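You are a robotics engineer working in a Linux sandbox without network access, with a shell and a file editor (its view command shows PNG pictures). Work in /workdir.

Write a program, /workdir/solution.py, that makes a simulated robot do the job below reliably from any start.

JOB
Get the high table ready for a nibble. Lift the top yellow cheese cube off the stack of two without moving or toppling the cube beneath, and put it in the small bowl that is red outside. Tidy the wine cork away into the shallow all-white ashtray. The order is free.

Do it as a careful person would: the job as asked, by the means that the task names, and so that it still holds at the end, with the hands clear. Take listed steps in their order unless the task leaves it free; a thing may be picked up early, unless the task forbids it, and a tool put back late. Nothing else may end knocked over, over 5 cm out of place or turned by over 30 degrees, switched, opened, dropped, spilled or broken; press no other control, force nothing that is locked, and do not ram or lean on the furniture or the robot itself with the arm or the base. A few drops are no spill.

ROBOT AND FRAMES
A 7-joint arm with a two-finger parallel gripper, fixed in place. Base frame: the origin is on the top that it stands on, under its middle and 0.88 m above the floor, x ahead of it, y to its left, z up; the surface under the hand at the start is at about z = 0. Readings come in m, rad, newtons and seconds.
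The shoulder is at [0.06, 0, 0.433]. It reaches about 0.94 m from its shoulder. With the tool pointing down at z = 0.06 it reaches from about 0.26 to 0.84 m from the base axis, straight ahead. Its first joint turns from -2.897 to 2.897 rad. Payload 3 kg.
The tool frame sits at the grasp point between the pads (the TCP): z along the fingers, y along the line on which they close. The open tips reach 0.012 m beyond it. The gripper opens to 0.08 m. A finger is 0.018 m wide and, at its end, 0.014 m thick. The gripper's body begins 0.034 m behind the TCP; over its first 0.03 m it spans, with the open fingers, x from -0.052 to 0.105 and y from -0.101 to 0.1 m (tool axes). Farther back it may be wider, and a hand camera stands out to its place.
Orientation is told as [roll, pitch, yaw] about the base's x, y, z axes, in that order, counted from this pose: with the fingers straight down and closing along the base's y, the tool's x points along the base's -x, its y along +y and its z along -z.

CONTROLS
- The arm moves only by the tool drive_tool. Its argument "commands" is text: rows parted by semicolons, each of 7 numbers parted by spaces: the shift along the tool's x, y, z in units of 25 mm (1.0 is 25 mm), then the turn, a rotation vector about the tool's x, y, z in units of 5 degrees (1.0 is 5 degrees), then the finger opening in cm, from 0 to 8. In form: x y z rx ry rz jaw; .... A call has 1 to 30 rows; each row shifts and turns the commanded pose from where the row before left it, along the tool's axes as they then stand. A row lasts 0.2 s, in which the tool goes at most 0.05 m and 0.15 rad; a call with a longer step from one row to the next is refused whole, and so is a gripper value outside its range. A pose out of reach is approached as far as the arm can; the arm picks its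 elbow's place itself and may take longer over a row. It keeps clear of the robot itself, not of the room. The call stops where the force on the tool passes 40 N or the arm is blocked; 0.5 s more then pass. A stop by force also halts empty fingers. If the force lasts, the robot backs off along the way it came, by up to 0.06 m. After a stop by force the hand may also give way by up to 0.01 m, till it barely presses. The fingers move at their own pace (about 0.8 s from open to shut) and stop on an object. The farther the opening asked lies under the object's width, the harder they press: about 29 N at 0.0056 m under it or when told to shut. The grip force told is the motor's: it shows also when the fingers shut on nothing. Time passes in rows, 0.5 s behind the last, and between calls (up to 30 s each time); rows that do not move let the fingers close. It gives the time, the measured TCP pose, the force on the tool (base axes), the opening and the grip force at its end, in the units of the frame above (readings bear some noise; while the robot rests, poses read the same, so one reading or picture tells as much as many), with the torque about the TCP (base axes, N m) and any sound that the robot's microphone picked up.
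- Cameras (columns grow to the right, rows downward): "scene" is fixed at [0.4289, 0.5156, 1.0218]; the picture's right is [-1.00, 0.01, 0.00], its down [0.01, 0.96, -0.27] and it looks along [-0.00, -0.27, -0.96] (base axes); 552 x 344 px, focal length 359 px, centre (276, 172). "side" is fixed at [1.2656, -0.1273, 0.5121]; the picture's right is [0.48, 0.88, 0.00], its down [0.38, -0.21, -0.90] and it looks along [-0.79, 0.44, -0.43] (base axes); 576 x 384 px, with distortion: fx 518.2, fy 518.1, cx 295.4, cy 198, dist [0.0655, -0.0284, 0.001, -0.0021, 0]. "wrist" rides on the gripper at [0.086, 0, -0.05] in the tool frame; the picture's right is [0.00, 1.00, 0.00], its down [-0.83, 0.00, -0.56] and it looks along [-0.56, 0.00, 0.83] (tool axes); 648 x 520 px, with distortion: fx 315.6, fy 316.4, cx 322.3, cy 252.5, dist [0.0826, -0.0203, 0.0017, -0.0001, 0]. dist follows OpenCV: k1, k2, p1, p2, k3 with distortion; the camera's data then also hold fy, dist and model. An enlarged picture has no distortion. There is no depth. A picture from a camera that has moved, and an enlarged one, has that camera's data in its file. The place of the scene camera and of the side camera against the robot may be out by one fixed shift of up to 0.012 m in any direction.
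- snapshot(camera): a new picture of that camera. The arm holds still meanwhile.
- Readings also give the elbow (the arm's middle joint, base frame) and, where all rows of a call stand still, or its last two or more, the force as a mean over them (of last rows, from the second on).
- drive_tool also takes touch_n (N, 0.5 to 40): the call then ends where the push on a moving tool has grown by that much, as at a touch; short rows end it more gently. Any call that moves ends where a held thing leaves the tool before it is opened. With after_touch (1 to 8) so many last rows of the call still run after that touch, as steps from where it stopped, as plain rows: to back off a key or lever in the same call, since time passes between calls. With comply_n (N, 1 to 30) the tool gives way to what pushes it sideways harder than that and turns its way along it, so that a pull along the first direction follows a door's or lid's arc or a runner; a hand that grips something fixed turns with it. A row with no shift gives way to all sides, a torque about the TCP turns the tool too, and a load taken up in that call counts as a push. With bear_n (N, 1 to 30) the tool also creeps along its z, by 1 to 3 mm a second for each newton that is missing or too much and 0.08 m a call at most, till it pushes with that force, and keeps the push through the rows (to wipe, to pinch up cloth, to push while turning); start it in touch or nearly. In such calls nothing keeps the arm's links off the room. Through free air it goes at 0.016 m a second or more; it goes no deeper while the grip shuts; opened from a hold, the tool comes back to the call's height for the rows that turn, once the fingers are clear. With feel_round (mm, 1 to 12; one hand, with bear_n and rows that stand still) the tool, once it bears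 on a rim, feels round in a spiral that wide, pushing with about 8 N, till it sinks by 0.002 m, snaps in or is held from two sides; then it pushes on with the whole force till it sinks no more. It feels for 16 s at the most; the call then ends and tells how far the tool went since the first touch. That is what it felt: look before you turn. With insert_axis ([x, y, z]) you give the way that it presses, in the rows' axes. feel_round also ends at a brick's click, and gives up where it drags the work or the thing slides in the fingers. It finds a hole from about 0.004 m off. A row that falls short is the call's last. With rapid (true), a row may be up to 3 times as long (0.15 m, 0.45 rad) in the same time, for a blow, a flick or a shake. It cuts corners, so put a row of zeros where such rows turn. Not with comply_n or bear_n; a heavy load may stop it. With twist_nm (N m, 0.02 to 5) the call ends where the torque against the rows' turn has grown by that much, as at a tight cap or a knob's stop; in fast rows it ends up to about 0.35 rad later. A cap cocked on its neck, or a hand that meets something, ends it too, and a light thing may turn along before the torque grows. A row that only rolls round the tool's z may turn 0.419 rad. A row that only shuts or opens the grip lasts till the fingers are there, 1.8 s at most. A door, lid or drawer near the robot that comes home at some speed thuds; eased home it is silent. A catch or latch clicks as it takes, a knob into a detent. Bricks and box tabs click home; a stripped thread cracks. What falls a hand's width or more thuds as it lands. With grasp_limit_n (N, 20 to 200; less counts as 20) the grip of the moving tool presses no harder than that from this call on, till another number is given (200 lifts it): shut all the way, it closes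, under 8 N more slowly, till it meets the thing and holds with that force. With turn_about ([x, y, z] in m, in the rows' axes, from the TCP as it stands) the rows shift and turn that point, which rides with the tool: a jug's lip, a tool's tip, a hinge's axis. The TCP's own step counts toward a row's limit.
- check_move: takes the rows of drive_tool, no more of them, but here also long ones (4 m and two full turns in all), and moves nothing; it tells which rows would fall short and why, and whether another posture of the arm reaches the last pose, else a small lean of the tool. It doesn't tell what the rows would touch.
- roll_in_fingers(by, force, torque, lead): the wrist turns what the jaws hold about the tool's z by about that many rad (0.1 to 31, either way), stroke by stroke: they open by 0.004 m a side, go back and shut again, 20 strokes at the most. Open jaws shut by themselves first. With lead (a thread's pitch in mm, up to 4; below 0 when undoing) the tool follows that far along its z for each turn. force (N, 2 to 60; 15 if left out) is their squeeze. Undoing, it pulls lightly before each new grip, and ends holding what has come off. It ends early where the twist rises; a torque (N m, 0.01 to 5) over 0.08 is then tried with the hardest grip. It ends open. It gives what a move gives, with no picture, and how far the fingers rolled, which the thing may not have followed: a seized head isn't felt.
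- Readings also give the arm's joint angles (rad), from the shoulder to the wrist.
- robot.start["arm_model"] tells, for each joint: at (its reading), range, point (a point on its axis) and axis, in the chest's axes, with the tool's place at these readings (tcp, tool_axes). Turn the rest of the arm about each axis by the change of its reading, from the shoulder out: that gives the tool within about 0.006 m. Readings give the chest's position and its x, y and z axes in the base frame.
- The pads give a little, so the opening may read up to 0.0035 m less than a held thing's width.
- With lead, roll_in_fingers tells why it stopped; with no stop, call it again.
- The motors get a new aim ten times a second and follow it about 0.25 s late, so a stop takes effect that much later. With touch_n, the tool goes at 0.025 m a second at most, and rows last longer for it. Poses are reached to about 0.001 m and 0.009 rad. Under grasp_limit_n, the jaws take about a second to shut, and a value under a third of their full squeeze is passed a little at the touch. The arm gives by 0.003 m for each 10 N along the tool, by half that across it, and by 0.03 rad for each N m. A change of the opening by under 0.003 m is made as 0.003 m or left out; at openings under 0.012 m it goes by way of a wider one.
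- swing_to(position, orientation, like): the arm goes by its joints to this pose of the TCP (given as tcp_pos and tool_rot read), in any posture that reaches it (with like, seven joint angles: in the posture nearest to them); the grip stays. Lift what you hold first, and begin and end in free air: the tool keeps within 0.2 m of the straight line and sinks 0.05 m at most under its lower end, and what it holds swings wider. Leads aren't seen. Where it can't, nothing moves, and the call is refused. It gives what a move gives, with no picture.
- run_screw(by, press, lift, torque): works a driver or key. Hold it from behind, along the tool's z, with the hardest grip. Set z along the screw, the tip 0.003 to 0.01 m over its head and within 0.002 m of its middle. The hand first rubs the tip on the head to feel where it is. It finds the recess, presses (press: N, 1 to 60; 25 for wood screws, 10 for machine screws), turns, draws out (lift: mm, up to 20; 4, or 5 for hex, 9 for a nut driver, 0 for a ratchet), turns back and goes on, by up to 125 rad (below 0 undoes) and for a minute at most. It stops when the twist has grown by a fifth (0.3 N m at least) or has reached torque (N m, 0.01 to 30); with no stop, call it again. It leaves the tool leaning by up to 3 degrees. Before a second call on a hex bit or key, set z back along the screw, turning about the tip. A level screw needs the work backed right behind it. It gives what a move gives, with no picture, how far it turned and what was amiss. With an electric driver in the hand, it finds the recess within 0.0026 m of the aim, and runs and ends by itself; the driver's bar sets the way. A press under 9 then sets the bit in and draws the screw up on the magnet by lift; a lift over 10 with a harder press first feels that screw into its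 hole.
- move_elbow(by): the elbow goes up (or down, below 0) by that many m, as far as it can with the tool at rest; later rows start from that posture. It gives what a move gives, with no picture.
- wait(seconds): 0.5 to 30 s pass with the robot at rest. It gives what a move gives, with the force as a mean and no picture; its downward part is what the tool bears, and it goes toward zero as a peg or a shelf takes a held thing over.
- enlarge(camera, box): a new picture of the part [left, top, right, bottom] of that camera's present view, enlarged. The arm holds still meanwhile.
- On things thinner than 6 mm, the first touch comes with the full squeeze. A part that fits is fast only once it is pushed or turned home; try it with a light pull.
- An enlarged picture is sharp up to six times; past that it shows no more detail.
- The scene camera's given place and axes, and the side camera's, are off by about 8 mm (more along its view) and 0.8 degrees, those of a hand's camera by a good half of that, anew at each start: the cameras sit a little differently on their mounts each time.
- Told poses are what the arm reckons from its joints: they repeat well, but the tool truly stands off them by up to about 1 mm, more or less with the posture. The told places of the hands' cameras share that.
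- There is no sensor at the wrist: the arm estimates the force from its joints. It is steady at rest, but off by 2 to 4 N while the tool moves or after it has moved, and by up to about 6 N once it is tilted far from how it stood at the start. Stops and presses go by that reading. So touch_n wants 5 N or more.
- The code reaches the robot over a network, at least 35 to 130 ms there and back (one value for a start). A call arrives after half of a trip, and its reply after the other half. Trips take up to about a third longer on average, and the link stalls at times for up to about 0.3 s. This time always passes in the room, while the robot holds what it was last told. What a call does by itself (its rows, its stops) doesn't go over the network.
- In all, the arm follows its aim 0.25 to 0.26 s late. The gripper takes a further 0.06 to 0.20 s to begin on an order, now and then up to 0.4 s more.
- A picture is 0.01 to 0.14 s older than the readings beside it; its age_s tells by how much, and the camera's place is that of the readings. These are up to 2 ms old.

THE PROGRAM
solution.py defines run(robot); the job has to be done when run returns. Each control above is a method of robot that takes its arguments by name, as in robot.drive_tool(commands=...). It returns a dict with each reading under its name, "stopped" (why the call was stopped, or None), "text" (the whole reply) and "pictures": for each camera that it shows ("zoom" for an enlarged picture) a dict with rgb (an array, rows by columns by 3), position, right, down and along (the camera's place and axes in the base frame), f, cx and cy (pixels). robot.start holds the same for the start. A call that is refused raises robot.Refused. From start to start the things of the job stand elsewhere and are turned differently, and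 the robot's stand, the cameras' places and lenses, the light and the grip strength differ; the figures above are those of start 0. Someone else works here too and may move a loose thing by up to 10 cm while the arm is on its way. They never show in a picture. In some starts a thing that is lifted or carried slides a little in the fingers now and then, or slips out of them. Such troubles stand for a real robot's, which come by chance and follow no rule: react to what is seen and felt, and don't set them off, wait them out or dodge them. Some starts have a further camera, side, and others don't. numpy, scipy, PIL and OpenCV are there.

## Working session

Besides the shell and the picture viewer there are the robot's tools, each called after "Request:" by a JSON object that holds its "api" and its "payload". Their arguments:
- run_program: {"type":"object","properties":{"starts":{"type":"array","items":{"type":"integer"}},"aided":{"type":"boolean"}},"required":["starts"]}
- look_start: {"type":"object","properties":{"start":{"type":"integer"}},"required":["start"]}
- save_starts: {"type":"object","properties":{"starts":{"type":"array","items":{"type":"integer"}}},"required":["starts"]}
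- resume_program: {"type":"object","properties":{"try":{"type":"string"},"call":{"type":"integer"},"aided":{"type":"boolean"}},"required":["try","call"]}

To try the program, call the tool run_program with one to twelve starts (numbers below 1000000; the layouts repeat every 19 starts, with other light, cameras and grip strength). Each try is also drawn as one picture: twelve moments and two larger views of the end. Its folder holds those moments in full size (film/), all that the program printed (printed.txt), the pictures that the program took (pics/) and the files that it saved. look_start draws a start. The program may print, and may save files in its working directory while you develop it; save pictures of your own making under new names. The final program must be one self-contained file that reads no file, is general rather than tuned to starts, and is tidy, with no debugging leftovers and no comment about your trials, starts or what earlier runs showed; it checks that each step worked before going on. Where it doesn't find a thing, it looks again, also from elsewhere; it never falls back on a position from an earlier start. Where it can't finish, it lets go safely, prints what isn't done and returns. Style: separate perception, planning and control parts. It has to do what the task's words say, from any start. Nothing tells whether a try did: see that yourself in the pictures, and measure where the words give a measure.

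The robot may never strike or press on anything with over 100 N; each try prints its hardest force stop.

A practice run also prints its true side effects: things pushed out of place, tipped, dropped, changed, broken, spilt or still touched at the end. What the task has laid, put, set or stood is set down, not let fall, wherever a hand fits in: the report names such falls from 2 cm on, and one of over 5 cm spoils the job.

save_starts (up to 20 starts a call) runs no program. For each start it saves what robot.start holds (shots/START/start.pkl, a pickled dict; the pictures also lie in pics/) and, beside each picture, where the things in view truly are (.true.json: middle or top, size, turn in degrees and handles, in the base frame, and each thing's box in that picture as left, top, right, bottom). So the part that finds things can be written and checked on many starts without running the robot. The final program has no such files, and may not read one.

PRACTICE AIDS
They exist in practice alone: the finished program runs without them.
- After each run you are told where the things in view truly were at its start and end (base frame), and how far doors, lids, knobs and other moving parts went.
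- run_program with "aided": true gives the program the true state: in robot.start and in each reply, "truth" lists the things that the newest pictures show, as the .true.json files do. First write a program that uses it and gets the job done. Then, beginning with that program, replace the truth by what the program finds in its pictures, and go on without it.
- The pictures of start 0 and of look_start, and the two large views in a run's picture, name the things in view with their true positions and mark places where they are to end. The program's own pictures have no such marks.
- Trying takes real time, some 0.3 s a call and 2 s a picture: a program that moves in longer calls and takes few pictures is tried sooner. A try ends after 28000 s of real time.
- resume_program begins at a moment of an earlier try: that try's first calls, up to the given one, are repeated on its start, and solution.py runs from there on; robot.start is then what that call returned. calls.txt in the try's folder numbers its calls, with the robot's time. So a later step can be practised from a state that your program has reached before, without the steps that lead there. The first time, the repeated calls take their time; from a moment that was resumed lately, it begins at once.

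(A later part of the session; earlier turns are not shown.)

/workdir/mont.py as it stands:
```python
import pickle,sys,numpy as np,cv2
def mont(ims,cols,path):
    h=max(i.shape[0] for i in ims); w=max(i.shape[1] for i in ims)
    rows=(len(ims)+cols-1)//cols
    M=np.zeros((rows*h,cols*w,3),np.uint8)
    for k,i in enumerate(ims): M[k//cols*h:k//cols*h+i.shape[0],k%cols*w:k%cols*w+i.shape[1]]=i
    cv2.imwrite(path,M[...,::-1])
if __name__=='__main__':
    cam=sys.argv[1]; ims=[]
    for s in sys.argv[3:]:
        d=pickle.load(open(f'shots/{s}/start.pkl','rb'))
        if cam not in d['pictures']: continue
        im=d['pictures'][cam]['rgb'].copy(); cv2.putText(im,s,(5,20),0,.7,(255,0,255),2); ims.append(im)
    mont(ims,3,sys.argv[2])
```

View /workdir/viz/a.png

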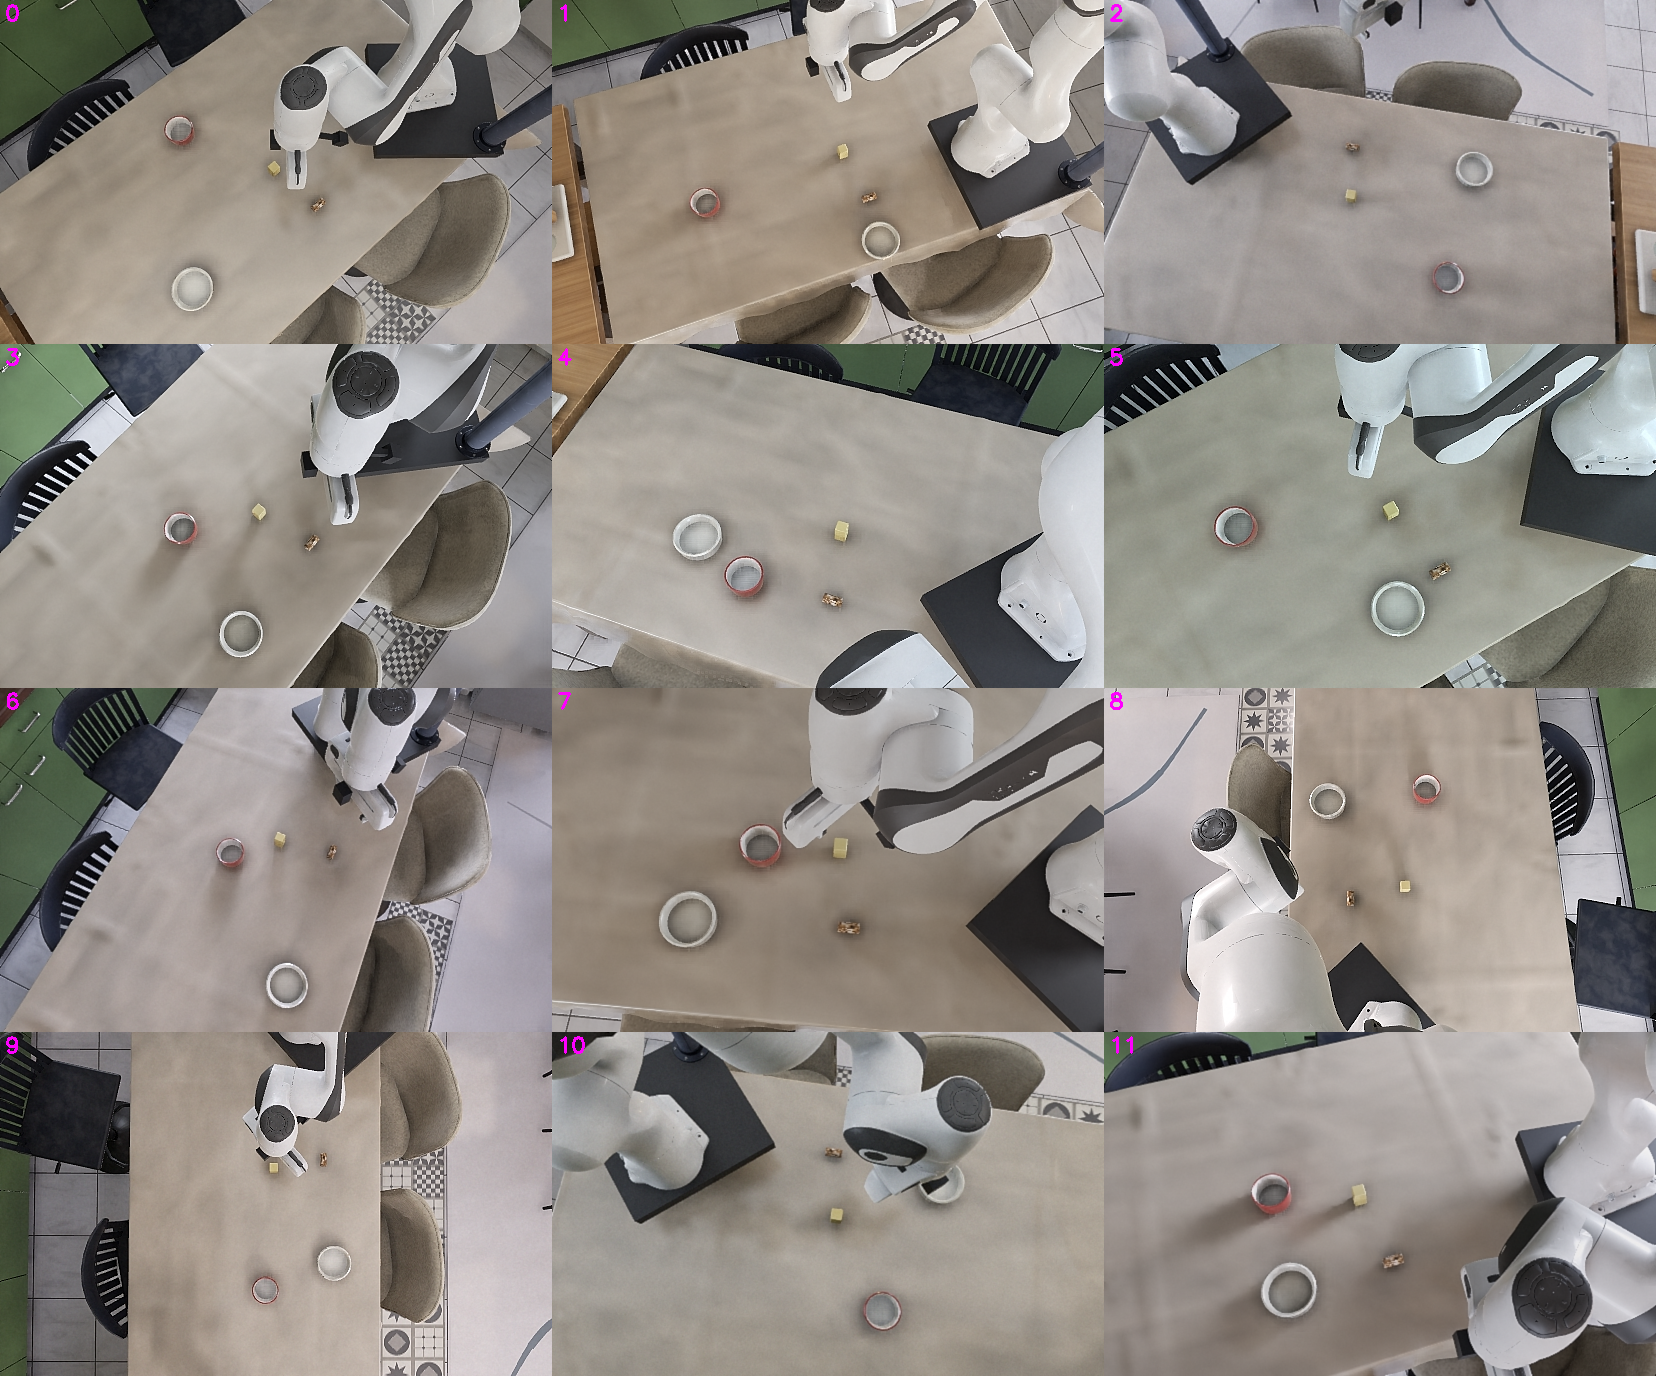

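View /workdir/viz/b.png

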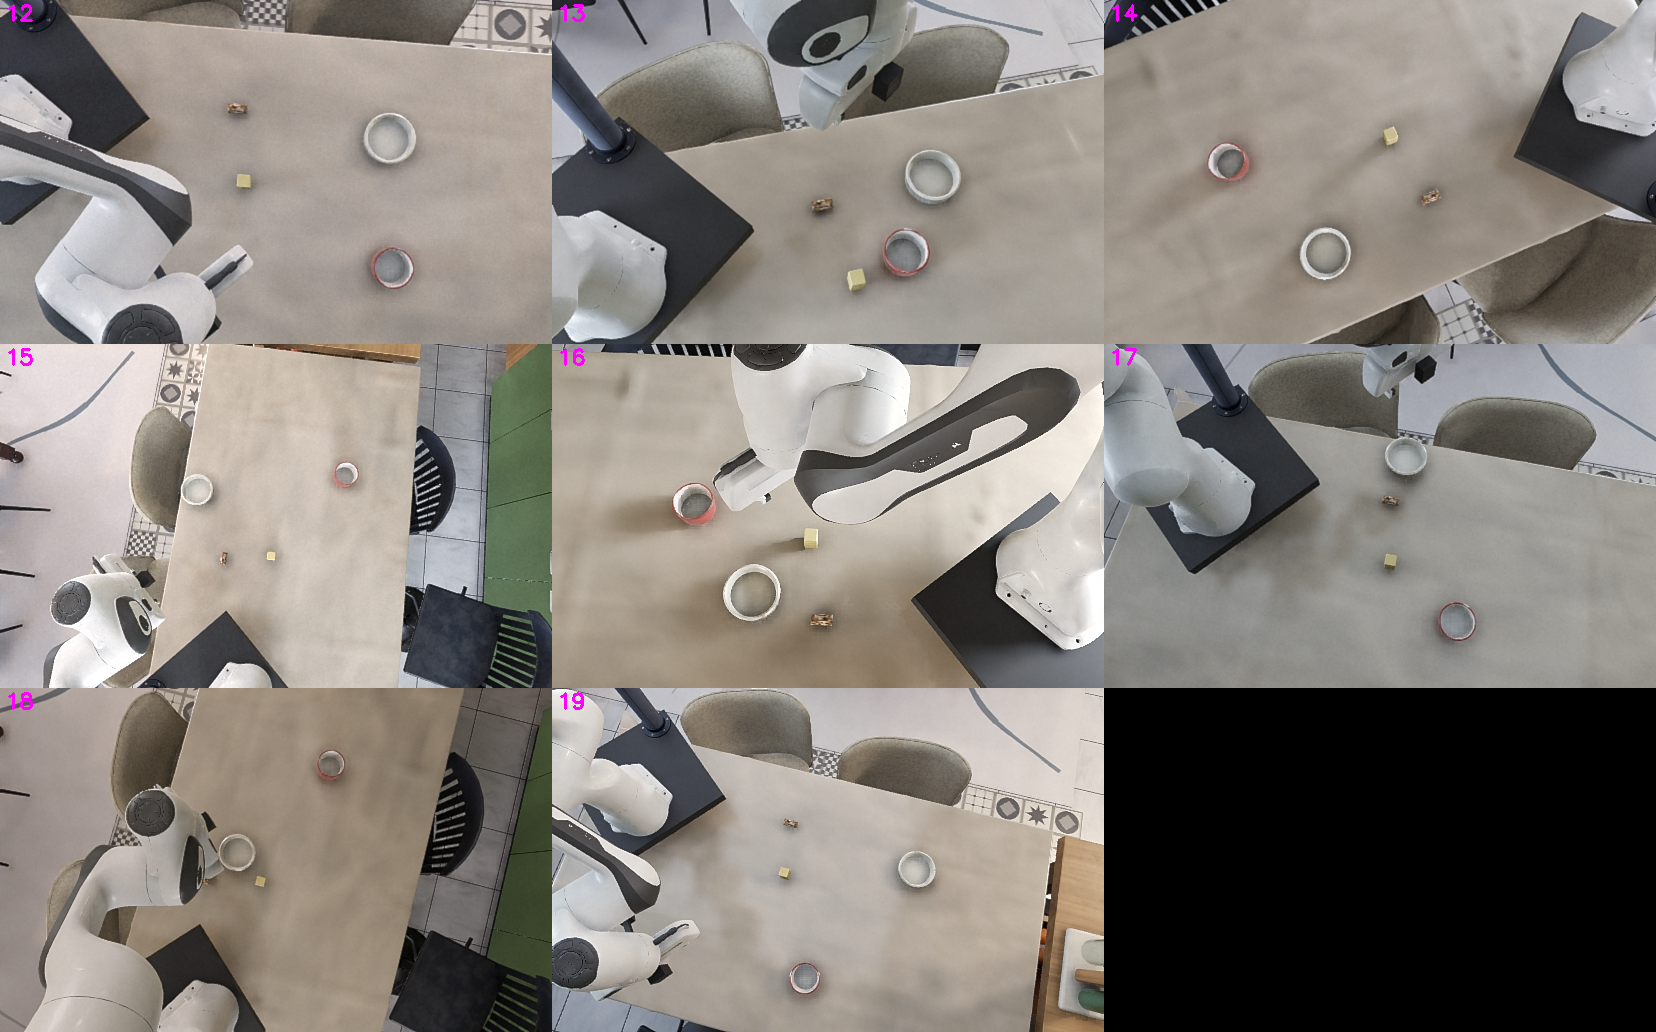

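View /workdir/viz/c.png

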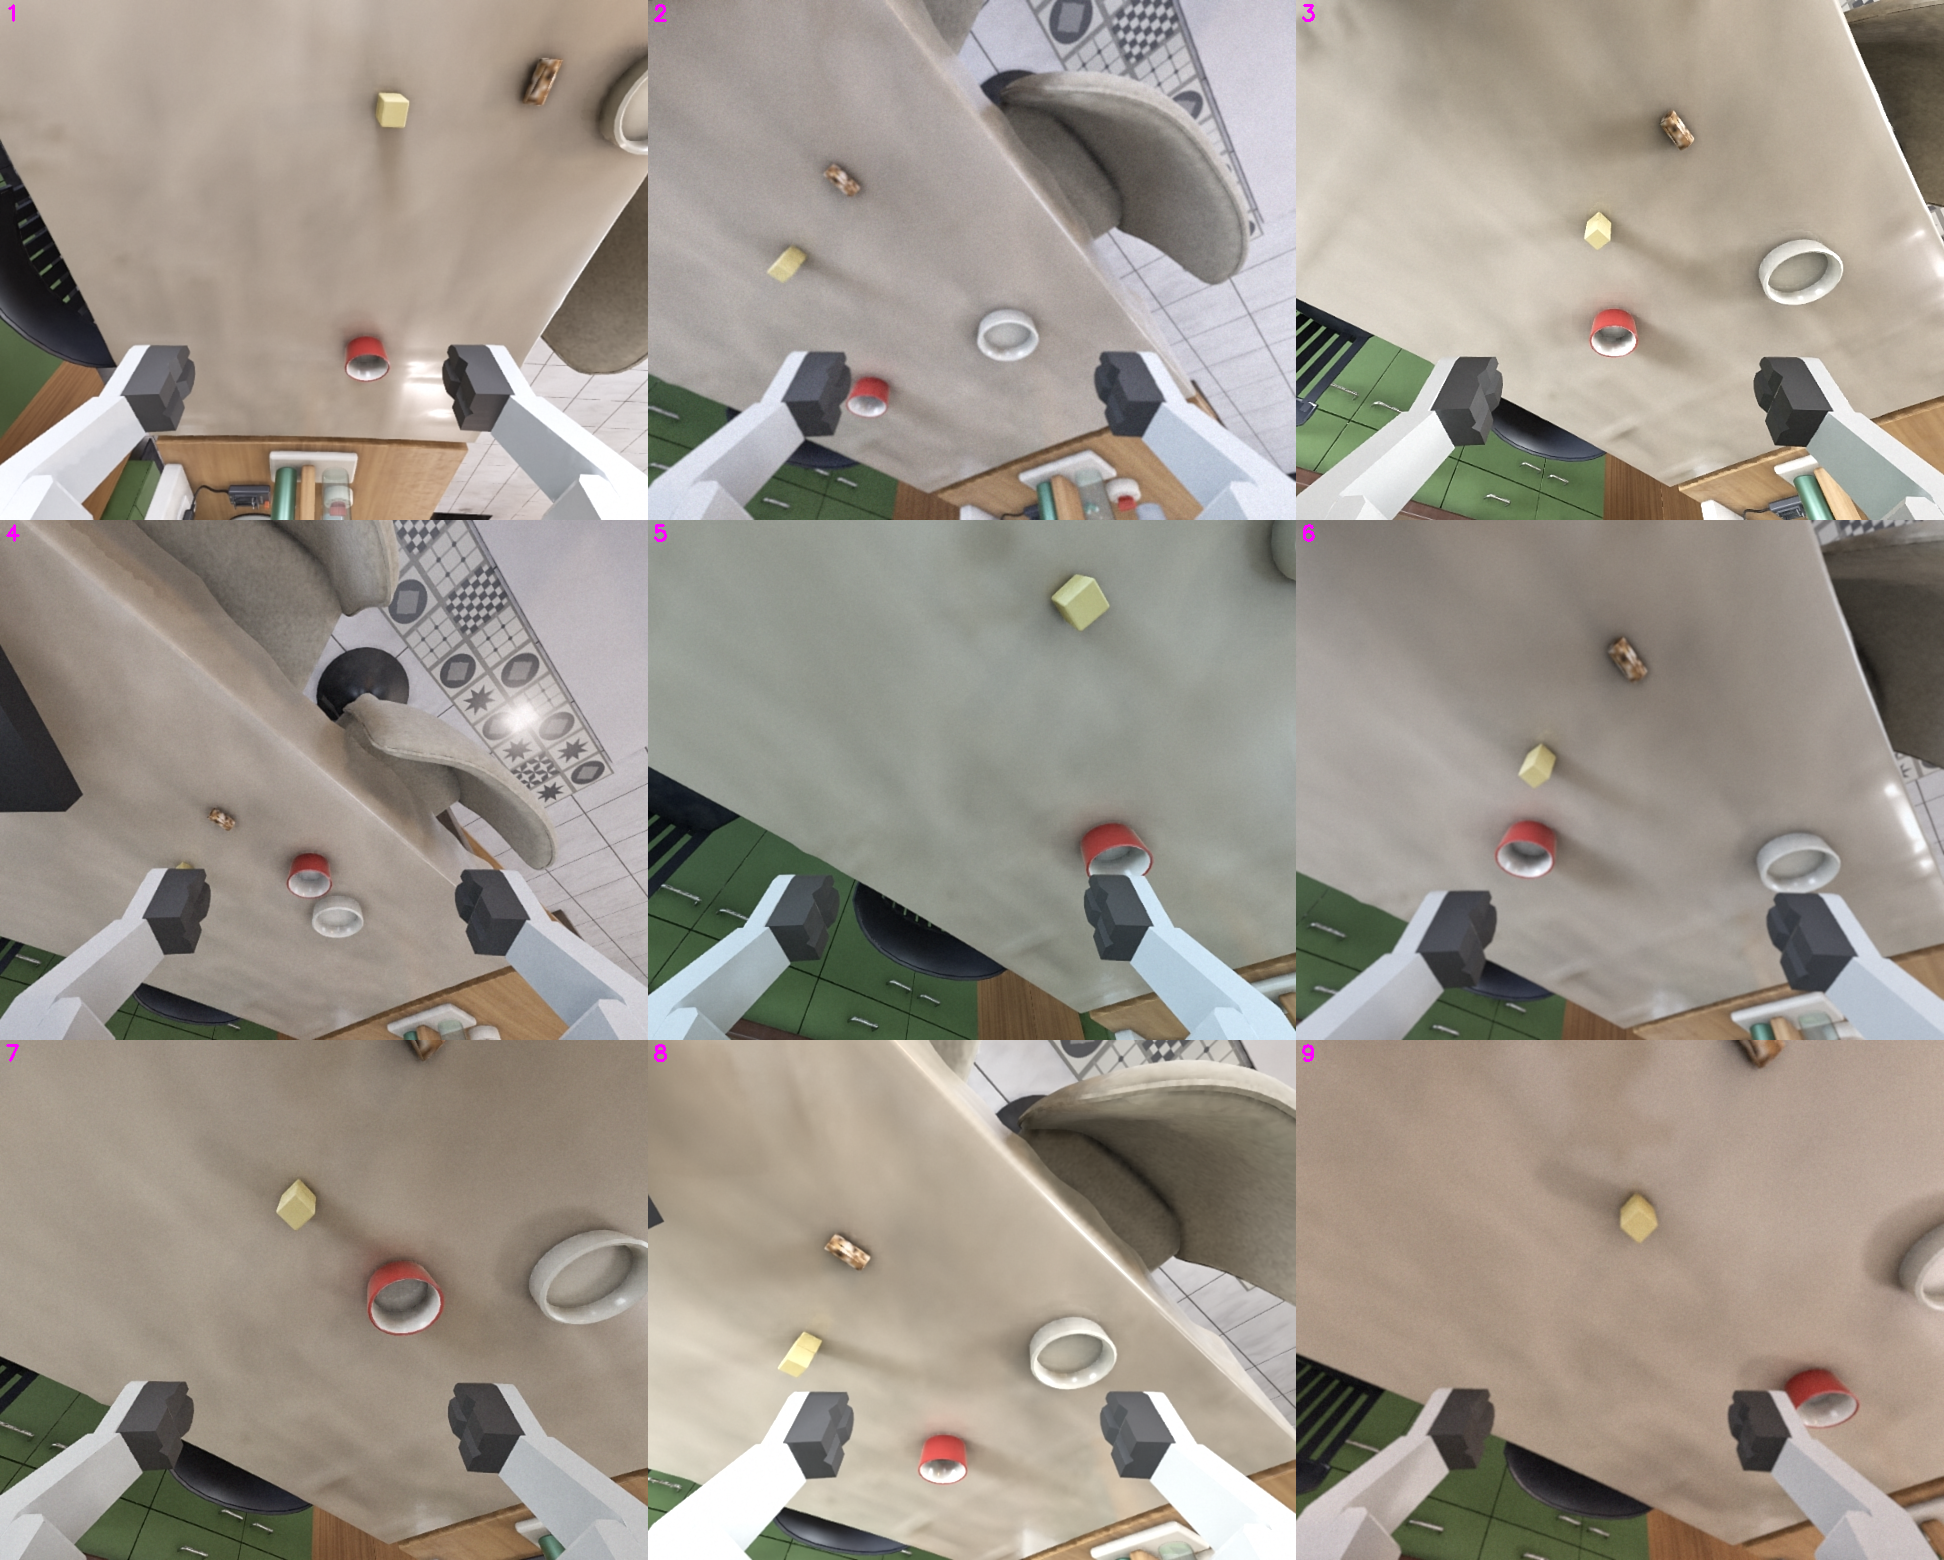

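```bash
cd /workdir; python3 -c "
import pickle,json,numpy as np
for s in range(20):
    d=pickle.load(open(f'shots/{s}/start.pkl','rb'))
    m=d['arm_model']; sh=np.array(d['chest position'])+np.array(d['chest axes']).T@np.array(m['point'][0])
    t=json.load(open(f'shots/{s}/pics/000_scene.true.json'))['things']
    print(s,d['chest position'],d['chest axes'][0],np.round(sh,3),d['joint angles'],[round(float(np.hypot(*(np.array(o['centre'])-sh)[:2])),3) for o in t[:4]])
"
python3 mont.py side viz/a.png 1 2 3 6 9 13
```

```text
0 [0.0, -0.0002, 0.4329] [1.0, 0.0, 0.0] [ 0.06  -0.     0.433] [0.609, -0.089, 0.061, 2.691, 0.01, 0.539, 0.661] [0.433, 0.654, 0.413, 0.808]
1 [-0.0, 0.0, 0.4331] [1.0, 0.0001, 0.0] [0.06  0.    0.433] [0.25, -0.353, -0.829, 2.529, -0.335, 0.881, -0.33] [0.384, 0.804, 0.328, 0.373]
2 [-0.0, 0.0, 0.4331] [1.0, 0.0, 0.0] [0.06  0.    0.433] [1.173, -0.017, 0.023, 2.285, 0.002, 0.876, 1.197] [0.438, 0.784, 0.403, 0.781]
3 [0.0, 0.0001, 0.433] [1.0, -0.0004, 0.0] [0.06  0.    0.433] [0.949, -0.48, 0.01, 2.756, 0.007, 0.866, 0.956] [0.435, 0.625, 0.423, 0.712]
4 [0.0001, 0.0001, 0.4331] [1.0, 0.0, 0.0] [0.06  0.    0.433] [1.852, 0.075, -0.101, 2.171, 0.01, 0.895, 1.744] [0.418, 0.602, 0.409, 0.733]
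5 [-0.0001, 0.0, 0.4331] [1.0, 0.0002, 0.0] [0.06  0.    0.433] [0.302, -0.079, 0.051, 2.641, 0.007, 0.579, 0.347] [0.421, 0.74, 0.401, 0.52]
6 [0.0001, 0.0, 0.433] [1.0, -0.0002, 0.0] [ 0.06  -0.     0.433] [0.997, -0.246, 0.031, 2.709, 0.01, 0.677, 1.016] [0.411, 0.526, 0.405, 0.802]
7 [0.0001, 0.0001, 0.4331] [1.0, 0.0, 0.0] [0.06  0.    0.433] [0.71, -0.014, 0.003, 2.545, 0.0, 0.611, 0.714] [0.455, 0.615, 0.436, 0.746]
8 [0.0001, -0.0, 0.4329] [1.0, 0.0005, 0.0] [0.06  0.    0.433] [1.398, 0.038, 0.028, 2.491, -0.002, 0.613, 1.426] [0.375, 0.682, 0.36, 0.668]
9 [-0.0, 0.0, 0.4331] [1.0, -0.0002, 0.0] [ 0.06  -0.     0.433] [0.642, -0.119, 0.033, 2.681, 0.007, 0.579, 0.668] [0.445, 0.83, 0.419, 0.749]
10 [0.0, 0.0002, 0.4329] [1.0, 0.0, 0.0] [0.06  0.    0.433] [0.831, 0.148, 0.03, 2.37, -0.009, 0.625, 0.867] [0.388, 0.576, 0.368, 0.624]
11 [-0.0001, 0.0, 0.4331] [1.0, 0.0, 0.0] [0.06  0.    0.433] [0.747, -0.012, 0.01, 2.588, -0.002, 0.565, 0.756] [0.453, 0.643, 0.409, 0.628]
12 [0.0, 0.0002, 0.4332] [1.0, 0.0, 0.0] [0.06  0.    0.433] [0.236, -0.138, 0.051, 2.573, 0.01, 0.705, 0.276] [0.417, 0.759, 0.41, 0.725]
13 [0.0, 0.0, 0.4331] [1.0, -0.0001, 0.0] [ 0.06  -0.     0.433] [1.216, -0.175, 0.021, 2.56, 0.005, 0.756, 1.234] [0.388, 0.486, 0.374, 0.597]
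14 [0.0, 0.0, 0.433] [1.0, 0.0, 0.0] [0.06  0.    0.433] [0.098, -0.035, -0.07, 2.646, -0.005, 0.532, 0.031] [0.445, 0.808, 0.417, 0.678]
15 [0.0, -0.0, 0.433] [1.0, 0.0, 0.0] [0.06  0.    0.433] [1.131, -0.218, 0.445, 2.719, 0.162, 0.627, 1.436] [0.397, 0.747, 0.396, 0.647]
16 [-0.0, 0.0001, 0.4329] [1.0, -0.0005, 0.0] [0.06  0.    0.433] [0.733, -0.133, 0.04, 2.566, 0.009, 0.707, 0.768] [0.418, 0.669, 0.397, 0.525]
17 [0.0, 0.0002, 0.433] [1.0, 0.0, 0.0] [0.06  0.    0.433] [1.323, -0.007, 0.016, 2.492, 0.0, 0.654, 1.339] [0.407, 0.593, 0.397, 0.467]
18 [-0.0001, -0.0001, 0.433] [1.0, -0.0002, 0.0] [ 0.06  -0.     0.433] [0.991, -0.031, 0.024, 2.553, 0.002, 0.62, 1.016] [0.37, 0.775, 0.362, 0.438]
19 [-0.0, -0.0001, 0.4332] [1.0, 0.0, 0.0] [ 0.06  -0.     0.433] [0.742, -0.164, -0.963, 2.627, -0.234, 0.623, -0.026] [0.433, 0.654, 0.413, 0.808]
```

View /workdir/viz/a.png

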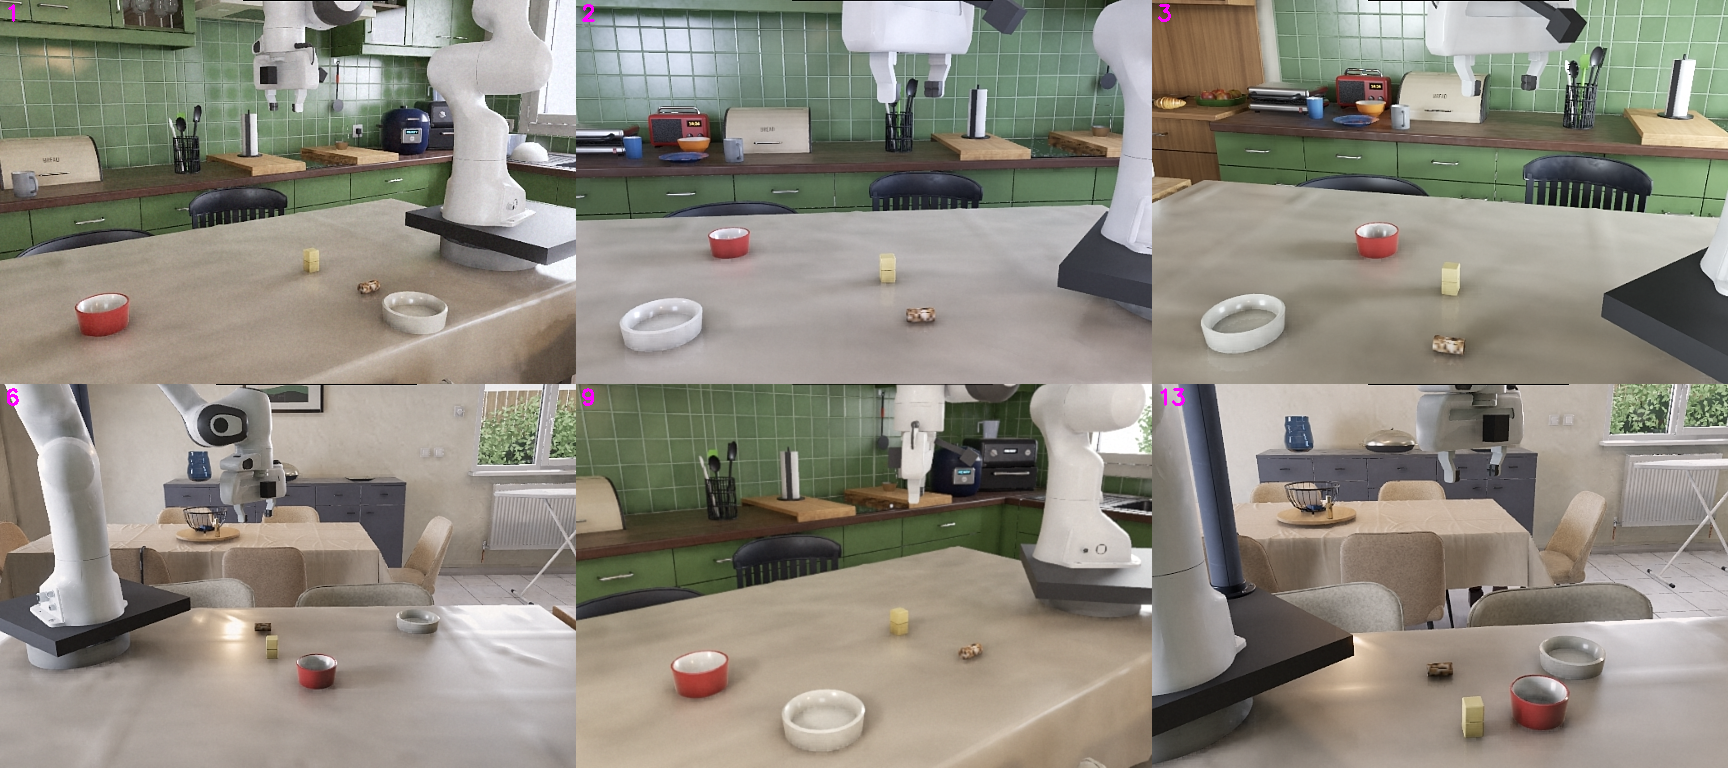

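```bash
cd /workdir; cat > base.py <<'E'
import numpy as np, pickle, time
from scipy.spatial.transform import Rotation as Rot
R0=np.diag([-1.,1,-1])
def rot_of(rpy): return Rot.from_euler('xyz',rpy).as_matrix()@R0
def down(yaw,tilt=0): return rot_of([0,-tilt,yaw])
class Arm:
    def __init__(s,robot): s.r=robot; s.last=robot.start; s.jaw=0.08; s.log=[]
    def pose(s): return np.array(s.last['tcp_pos']),rot_of(s.last['tool_rot'])
    def rows(s,p,R,step=0.04,turn=0.13,jaw=None):
        p0,Ra=s.pose(); rv=Rot.from_matrix(Ra.T@R).as_rotvec()
        n=int(max(1,np.ceil(np.linalg.norm(p-p0)/step),np.ceil(np.linalg.norm(rv)/turn))); out=[]
        for i in range(n):
            Ri=Ra@Rot.from_rotvec(rv*i/n).as_matrix()
            out.append(' '.join('%.4f'%v for v in [*(Ri.T@(p-p0)/n/0.025),*(np.degrees(rv/n)/5),s.jaw*100]))
        return out
    def move(s,p,R,step=0.04,**k):
        p=np.array(p,float); rows=s.rows(p,R,step)
        for i in range(0,len(rows),30): s.last=s.r.drive_tool(commands='; '.join(rows[i:i+30]),**k)
        q,Q=s.pose(); print('move',np.round(p,4),'err mm',np.round((q-p)*1e3,1),'rot',np.round(Rot.from_matrix(R.T@Q).as_rotvec(),3),s.last['stopped'],s.last['ft_force'],s.last['opening'],s.last['clock'],list(s.last.get('pictures',{})))
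        return s.last
    def grip(s,w,**k):
        s.jaw=w; s.last=s.r.drive_tool(commands='0 0 0 0 0 0 %.3f'%(w*100),**k); print('grip',w,s.last['opening'],s.last['finger_force'],s.last['clock']); return s.last
    def snap(s,cam,tag):
        r=s.r.snapshot(camera=cam); s.log.append((tag,r,s.last)); return r
    def save(s): pickle.dump(s.log,open('log.pkl','wb'))
E
cat base.py > solution.py; cat >> solution.py <<'E'
def run(robot):
    a=Arm(robot); print(robot.start['truth'])
    T=robot.start['truth']; T=T['things'] if isinstance(T,dict) else T
    g=lambda n:max([t for t in T if n in t['name']],key=lambda t:t['centre'][2])
    c=np.array(g('cheese')['centre']); yaw=np.radians(g('cheese')['yaw']-90)
    r=a.move([c[0],c[1],0.2],down(yaw)); print(r['text']); print(r.keys())
    r=a.snap('wrist','h0'); print(r['text']); print(r.keys())
    for k,(dy,z) in enumerate([(0,0.13),(1.2,0.13),(-1.2,0.13),(0,0.09)]):
        a.move([c[0],c[1],z],down(yaw+dy)); a.snap('wrist','h%d'%(k+1))
    side=robot.start['pictures']['side']
    def zoom(tag,half=0.13):
        p=a.pose()[0]+[0,0,0.04]-side['position']; d=p@side['along']
        u=side['cx']+side['f']*(p@side['right'])/d; v=side['cy']+side['f']*(p@side['down'])/d; h=half*side['f']/d
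        r=robot.enlarge(camera='side',box=[int(u-h),int(v-h*.7),int(u+h),int(v+h*.7)]); a.log.append((tag,r,a.last)); 
    az=np.arctan2(*(c-side['position'])[[1,0]]); 
    az=(az-yaw+np.pi/2)%np.pi-np.pi/2+yaw
    a.move([c[0],c[1],0.09],down(az)); zoom('front'); a.grip(0.026); zoom('front26',0.07); a.snap('wrist','w26')
    a.grip(0.0);  a.snap('wrist','w0'); a.grip(0.05); a.snap('wrist','w50')
    a.move([c[0],c[1],0.09],down(az+np.pi/2)); zoom('side')
    a.move([c[0],c[1],0.09],down(yaw)); a.move([c[0],c[1],0.041],down(yaw),step=0.01); a.snap('wrist','pre')
    r=a.grip(0.0,grasp_limit_n=20); print(r['text']); a.snap('wrist','held')
    a.move([c[0],c[1],0.10],down(yaw),step=0.01); a.snap('wrist','lifted')
    b=np.array(g('ramekin')['centre']); yb=np.arctan2(b[1],b[0]-.06)
    a.move([b[0],b[1],0.12],down(yb)); a.snap('wrist','bowl12')
    r=a.move([b[0],b[1],0.08],down(yb)); a.snap('wrist','bowl8')
    r=a.snap('scene','sc'); T=r['truth']; print(T)
    a.move([b[0],b[1],0.015],down(yb),step=0.005,touch_n=6); print(a.last['text']); a.snap('wrist','in'); zoom('inbowl',0.07)
    a.grip(0.032); a.snap('wrist','open')
    a.move([b[0],b[1],0.12],down(yb),step=0.01); a.snap('wrist','after')
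    k=np.array(g('cork')['centre']); yk=np.radians(g('cork')['yaw']-90); a.jaw=0.05
    a.move([k[0],k[1],0.11],down(yk)); a.snap('wrist','cork11')
    a.move([k[0],k[1],0.06],down(yk)); a.snap('wrist','cork6')
    a.move([k[0],k[1],0.0145],down(yk),step=0.01); a.grip(0.0); a.snap('wrist','corkheld')
    a.move([k[0],k[1],0.1],down(yk),step=0.01)
    b=np.array(g('ashtray')['centre']); yb=np.arctan2(b[1],b[0]-.06)
    a.move([b[0],b[1],0.12],down(yb)); a.snap('wrist','tray12')
    a.move([b[0],b[1],0.07],down(yb)); a.snap('wrist','tray7')
    a.move([b[0],b[1],0.012],down(yb),step=0.005,touch_n=6); print(a.last['text']); a.grip(0.035)
    a.move([b[0],b[1],0.12],down(yb),step=0.01); a.snap('wrist','after2')
    a.save()
E
```

```text
(no output)
```

Request:
{"api": "run_program", "payload": {"starts": [3], "aided": true}}

```text
start 3: the program ran to its end; ended at 65 s after 56 calls; force stops 0; side effects: none; picture: runs/002_start3/film.png
truly, at the start (base frame, m): hard cheese cube middle [0.406, 0.264, 0.036], turned 132.0 degrees; ramekin middle [0.617, 0.284, 0.021], turned -35.0 degrees; wine cork middle [0.277, 0.363, 0.01], turned 132.0 degrees; white ashtray middle [0.488, 0.569, 0.014], turned 34.0 degrees; hard cheese cube middle [0.406, 0.264, 0.012], turned 132.0 degrees
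truly, at the end (base frame, m): hard cheese cube middle [0.617, 0.285, 0.017], turned 116.0 degrees; ramekin middle [0.617, 0.284, 0.021], turned -37.0 degrees; wine cork middle [0.488, 0.569, 0.019], turned 143.0 degrees; white ashtray middle [0.488, 0.569, 0.014], turned 34.0 degrees; hard cheese cube middle [0.406, 0.264, 0.012], turned 132.0 degrees; near beige bar stool seat middle [0.372, 0.731, -0.24], turned to 0.0 degrees (shut 0.0, open 360.0)
truly, parts that move: far beige bar stool seat turns from 0 (shut) to 360 (open) degrees: 0 at the start, 0 to 0 on the way, 0 at the end; near beige bar stool seat turns from 0 (shut) to 360 (open) degrees: 0 at the start, 0 to 0 on the way, 0 at the end
nded pose now lies on the row's line, as far along as the tool got [0.3, -0.1, 1.7] 0.0257 36.5 []
clock: 36.5
tcp_pos: [0.6179, 0.2847, 0.025]
tool_rot: [0.0, -0.005, 0.47]
ft_force: [0.3, -0.1, 1.7]
wrist_torque: [-0.02, 0.09, -0.02]
opening: 0.0257
finger_force: 20.0
joint angles: [0.618, 0.962, -0.133, 1.763, 0.264, 0.429, -0.169]
elbow: [0.3162, 0.1681, 0.547]
joints allow a turn about the tool's z of: [2.618, -4.189]
chest position: [0.0, 0.0001, 0.433]
chest axes: [[1.0, 0.0, 0.0], [0.0, 1.0, 0.0], [0.0, 0.0, 1.0]]
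stopped in row 14: the force on the tool changed by as much as was asked; the commanded pose now lies on the row's line, as far along as the tool got
grip 0.032 0.0281 0.2 42.3
move [0.617 0.284 0.12 ] err mm [-1.1 -0.5 -2.2] rot [-0.003  0.002  0.002] None [0.1, -0.6, -0.8] 0.0317 45.1 []
move [0.277 0.363 0.11 ] err mm [-0.7 -1.6 -0.8] rot [ 0.004 -0.007 -0.003] None [0.6, -1.0, -0.3] 0.0497 47.7 []
move [0.277 0.363 0.06 ] err mm [ 0.3  0.2 -0.2] rot [ 0.     0.009 -0.004] None [0.1, -1.2, 1.0] 0.0497 48.9 []
move [0.277  0.363  0.0145] err mm [ 0.   0.2 -0.2] rot [ 0.002 -0.002  0.005] None [1.1, 0.2, 0.3] 0.0497 50.6 []
grip 0.0 0.0197 19.5 52.3
move [0.277 0.363 0.1  ] err mm [-0.4  0.2 -0.6] rot [-0.005  0.002 -0.005] None [-0.3, -0.8, 0.2] 0.0197 54.8 []
move [0.488 0.569 0.12 ] err mm [ 2.  -1.   1.1] rot [-0.002 -0.002  0.008] None [-1.0, -1.2, -0.7] 0.0197 57.0 []
move [0.488 0.569 0.07 ] err mm [0.  0.5 0.2] rot [ 0.004  0.004 -0.001] None [1.6, -0.3, 0.2] 0.0197 58.3 []
move [0.488 0.569 0.012] err mm [0.5 0.  9.5] rot [-0.    -0.003 -0.001] stopped in row 12: the force on the tool changed by as much as was asked; the commanded pose now lies on the row's line, as far along as the tool got [0.3, 0.0, -0.1] 0.0197 61.4 []
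clock: 61.4
tcp_pos: [0.4885, 0.569, 0.0215]
tool_rot: [0.0, -0.003, 0.927]
ft_force: [0.3, 0.0, -0.1]
wrist_torque: [-0.02, 0.06, 0.13]
opening: 0.0197
finger_force: 19.8
joint angles: [0.976, 1.168, -0.063, 1.314, 0.096, 0.658, -0.052]
elbow: [0.2449, 0.2648, 0.481]
joints allow a turn about the tool's z of: [2.443, -4.014]
chest position: [0.0, 0.0001, 0.433]
chest axes: [[1.0, 0.0, 0.0], [0.0, 1.0, 0.0], [0.0, 0.0, 1.0]]
stopped in row 12: the force on the tool changed by as much as was asked; the commanded pose now lies on the row's line, as far along as the tool got
grip 0.035 0.0348 0.0 62.6
move [0.488 0.569 0.12 ] err mm [-0.8 -0.4  1.4] rot [-0.    -0.003 -0.001] None [0.1, 0.7, -1.7] 0.0348 65.2 []
```

```bash
cd /workdir; ls runs/002_start3 runs/002_start3/pics | head -30 | tr '\n' ' '; cut -c1-330 runs/002_start3/printed.txt | head -75; cat > showlog.py <<'E'
import pickle,sys,cv2,numpy as np
from mont import mont
L=pickle.load(open(sys.argv[1]+'/log.pkl','rb')); ims=[]
for tag,r,last in L:
    if tag in sys.argv[3:]:
        p=list(r['pictures'].values())[0]; im=p['rgb'].copy(); print(tag,im.shape); cv2.putText(im,tag,(5,20),0,.7,(255,0,255),2); ims.append(im)
mont(ims,2 if len(ims)<5 else 3,sys.argv[2])
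E
python3 showlog.py runs/002_start3 viz/a.png front front26 side inbowl;  python3 showlog.py runs/002_start3 viz/b.png h1 h4 w26 w0 pre held bowl12 bowl8 in
```

```text
runs/002_start3: calls.txt film film.png log.pkl pics printed.txt solution.py  runs/002_start3/pics: 000_scene.json 000_scene.png 000_side.json 000_side.png 000_wrist.json 000_wrist.png 002_wrist.json 002_wrist.png 004_wrist.json 004_wrist.png 007_wrist.json 007_wrist.png 009_wrist.json 009_wrist.png 012_wrist.json 012_wrist.png 014_zoom.json 014_zoom.png 016_zoom.json 016_zoom.png [{'name': 'hard cheese cube', 'centre': [0.406, 0.264, 0.036], 'size': [0.026, 0.026, 0.024], 'yaw': 132.0, 'tilt': 0, 'foot_top_z': [0.024, 0.048]}, {'name': 'ramekin', 'centre': [0.617, 0.284, 0.021], 'size': [0.084, 0.08, 0.042], 'yaw': -35.0, 'tilt': 0, 'foot_top_z': [0.0, 0.042]}, {'name': 'wine cork', 'centre': [0.277, 0.3
move [0.406 0.264 0.2  ] err mm [-0.2  0.5 -0.6] rot [ 0.     0.    -0.005] None [-0.5, -1.0, -0.6] 0.0799 1.9 []
clock: 1.9
tcp_pos: [0.4058, 0.2645, 0.1994]
tool_rot: [0.0, 0.0, 0.738]
ft_force: [-0.5, -1.0, -0.6]
wrist_torque: [0.11, -0.08, 0.08]
opening: 0.0799
finger_force: 0.0
joint angles: [0.867, 0.154, -0.199, 2.613, 0.086, 0.377, -0.147]
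elbow: [0.1561, 0.087, 0.733]
joints allow a turn about the tool's z of: [2.967, -3.665]
chest position: [0.0, 0.0001, 0.433]
chest axes: [[1.0, 0.0, 0.0], [0.0, 1.0, 0.0], [0.0, 0.0, 1.0]]
dict_keys(['stopped', 'text', 'clock', 'tcp_pos', 'tool_rot', 'ft_force', 'wrist_torque', 'opening', 'finger_force', 'joint angles', 'elbow', "joints allow a turn about the tool's z of", 'chest position', 'chest axes', 'truth', 'pictures'])
taken
dict_keys(['stopped', 'text', 'taken', 'truth', 'pictures'])
move [0.406 0.264 0.13 ] err mm [ 0.1 -0.6  0.5] rot [0.    0.    0.004] None [0.5, -1.6, -1.4] 0.0799 3.0 []
move [0.406 0.264 0.13 ] err mm [0.2 0.7 0.2] rot [ 0.     0.    -0.002] None [-0.7, -0.2, -1.3] 0.0799 5.7 []
move [0.406 0.264 0.13 ] err mm [ 0.   0.5 -0.3] rot [-0.     0.003  0.004] None [0.0, -0.3, 0.5] 0.0799 10.3 []
move [0.406 0.264 0.09 ] err mm [ 0.2 -0.2 -0.3] rot [ 0.002 -0.    -0.009] None [-0.7, 0.0, -0.2] 0.0799 13.0 []
move [0.406 0.264 0.09 ] err mm [ 0.3  0.  -0.3] rot [-0.002  0.002  0.008] None [0.9, 1.0, 0.1] 0.0799 15.9 []
grip 0.026 0.0259 0.1 17.7
grip 0.0 0.0 15.2 19.2
grip 0.05 0.0499 0.0 20.5
move [0.406 0.264 0.09 ] err mm [ 0.5 -0.4 -0.5] rot [ 0.004 -0.    -0.006] None [-0.6, -0.2, -1.6] 0.0499 23.8 []
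move [0.406 0.264 0.09 ] err mm [ 0.1  1.  -0.1] rot [-0.005  0.002  0.008] None [0.3, 0.1, -0.3] 0.0499 24.9 []
move [0.406 0.264 0.041] err mm [-0.2 -0.3  0. ] rot [ 0.002 -0.    -0.002] None [0.1, -0.7, 0.9] 0.0499 26.5 []
grip 0.0 0.0259 20.2 27.8
clock: 27.8
tcp_pos: [0.4057, 0.2632, 0.0407]
tool_rot: [-0.002, 0.0, 0.735]
ft_force: [-0.1, -1.2, 0.4]
mean force: [-0.09, -1.2, 0.43]
wrist_torque: [0.08, -0.15, 0.05]
opening: 0.0259
finger_force: 20.2
joint angles: [0.702, 0.667, -0.009, 2.461, 0.201, 0.014, -0.241]
elbow: [0.2591, 0.167, 0.63]
joints allow a turn about the tool's z of: [3.142, -4.538]
chest position: [0.0, 0.0001, 0.433]
chest axes: [[1.0, 0.0, 0.0], [0.0, 1.0, 0.0], [0.0, 0.0, 1.0]]
move [0.406 0.264 0.1  ] err mm [-0.5  0.   0.7] rot [0.002 0.002 0.   ] None [-0.4, -0.8, -0.6] 0.0259 29.8 []
move [0.617 0.284 0.12 ] err mm [ 0.4 -0.2 -0.3] rot [0.    0.    0.002] None [-2.4, -0.3, -0.7] 0.0259 31.7 []
move [0.617 0.284 0.08 ] err mm [0.2 0.  0.2] rot [ 0.    -0.002  0.002] None [0.8, 0.3, -0.3] 0.0257 32.8 []
[{'name': 'hard cheese cube', 'centre': [0.618, 0.285, 0.076], 'size': [0.026, 0.026, 0.024], 'yaw': 117.0, 'tilt': 0, 'foot_top_z': [0.063, 0.088]}, {'name': 'ramekin', 'centre': [0.617, 0.284, 0.021], 'size': [0.084, 0.08, 0.042], 'yaw': -35.0, 'tilt': 0, 'foot_top_z': [0.0, 0.042]}, {'name': 'wine cork', 'centre': [0.277, 0.3
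move [0.617 0.284 0.015] err mm [ 0.9  0.7 10. ] rot [ 0.    -0.005  0.002] stopped in row 14: the force on the tool changed by as much as was asked; the commanded pose now lies on the row's line, as far along as the tool got [0.3, -0.1, 1.7] 0.0257 36.5 []
clock: 36.5
tcp_pos: [0.6179, 0.2847, 0.025]
tool_rot: [0.0, -0.005, 0.47]
ft_force: [0.3, -0.1, 1.7]
wrist_torque: [-0.02, 0.09, -0.02]
opening: 0.0257
finger_force: 20.0
joint angles: [0.618, 0.962, -0.133, 1.763, 0.264, 0.429, -0.169]
elbow: [0.3162, 0.1681, 0.547]
joints allow a turn about the tool's z of: [2.618, -4.189]
chest position: [0.0, 0.0001, 0.433]
chest axes: [[1.0, 0.0, 0.0], [0.0, 1.0, 0.0], [0.0, 0.0, 1.0]]
stopped in row 14: the force on the tool changed by as much as was asked; the commanded pose now lies on the row's line, as far along as the tool got
grip 0.032 0.0281 0.2 42.3
move [0.617 0.284 0.12 ] err mm [-1.1 -0.5 -2.2] rot [-0.003  0.002  0.002] None [0.1, -0.6, -0.8] 0.0317 45.1 []
move [0.277 0.363 0.11 ] err mm [-0.7 -1.6 -0.8] rot [ 0.004 -0.007 -0.003] None [0.6, -1.0, -0.3] 0.0497 47.7 []
move [0.277 0.363 0.06 ] err mm [ 0.3  0.2 -0.2] rot [ 0.     0.009 -0.004] None [0.1, -1.2, 1.0] 0.0497 48.9 []
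move [0.277  0.363  0.0145] err mm [ 0.   0.2 -0.2] rot [ 0.002 -0.002  0.005] None [1.1, 0.2, 0.3] 0.0497 50.6 []
grip 0.0 0.0197 19.5 52.3
move [0.277 0.363 0.1  ] err mm [-0.4  0.2 -0.6] rot [-0.005  0.002 -0.005] None [-0.3, -0.8, 0.2] 0.0197 54.8 []
move [0.488 0.569 0.12 ] err mm [ 2.  -1.   1.1] rot [-0.002 -0.002  0.008] None [-1.0, -1.2, -0.7] 0.0197 57.0 []
move [0.488 0.569 0.07 ] err mm [0.  0.5 0.2] rot [ 0.004  0.004 -0.001] None [1.6, -0.3, 0.2] 0.0197 58.3 []
move [0.488 0.569 0.012] err mm [0.5 0.  9.5] rot [-0.    -0.003 -0.001] stopped in row 12: the force on the tool changed by as much as was asked; the commanded pose now lies on the row's line, as far along as the tool got [0.3, 0.0, -0.1] 0.0197 61.4 []
clock: 61.4
tcp_pos: [0.4885, 0.569, 0.0215]
tool_rot: [0.0, -0.003, 0.927]
ft_force: [0.3, 0.0, -0.1]
wrist_torque: [-0.02, 0.06, 0.13]
front (384, 576, 3)
front26 (384, 576, 3)
side (384, 576, 3)
inbowl (384, 576, 3)
h1 (520, 648, 3)
h4 (520, 648, 3)
w26 (520, 648, 3)
w0 (520, 648, 3)
pre (520, 648, 3)
held (520, 648, 3)
bowl12 (520, 648, 3)
bowl8 (520, 648, 3)
in (520, 648, 3)
```

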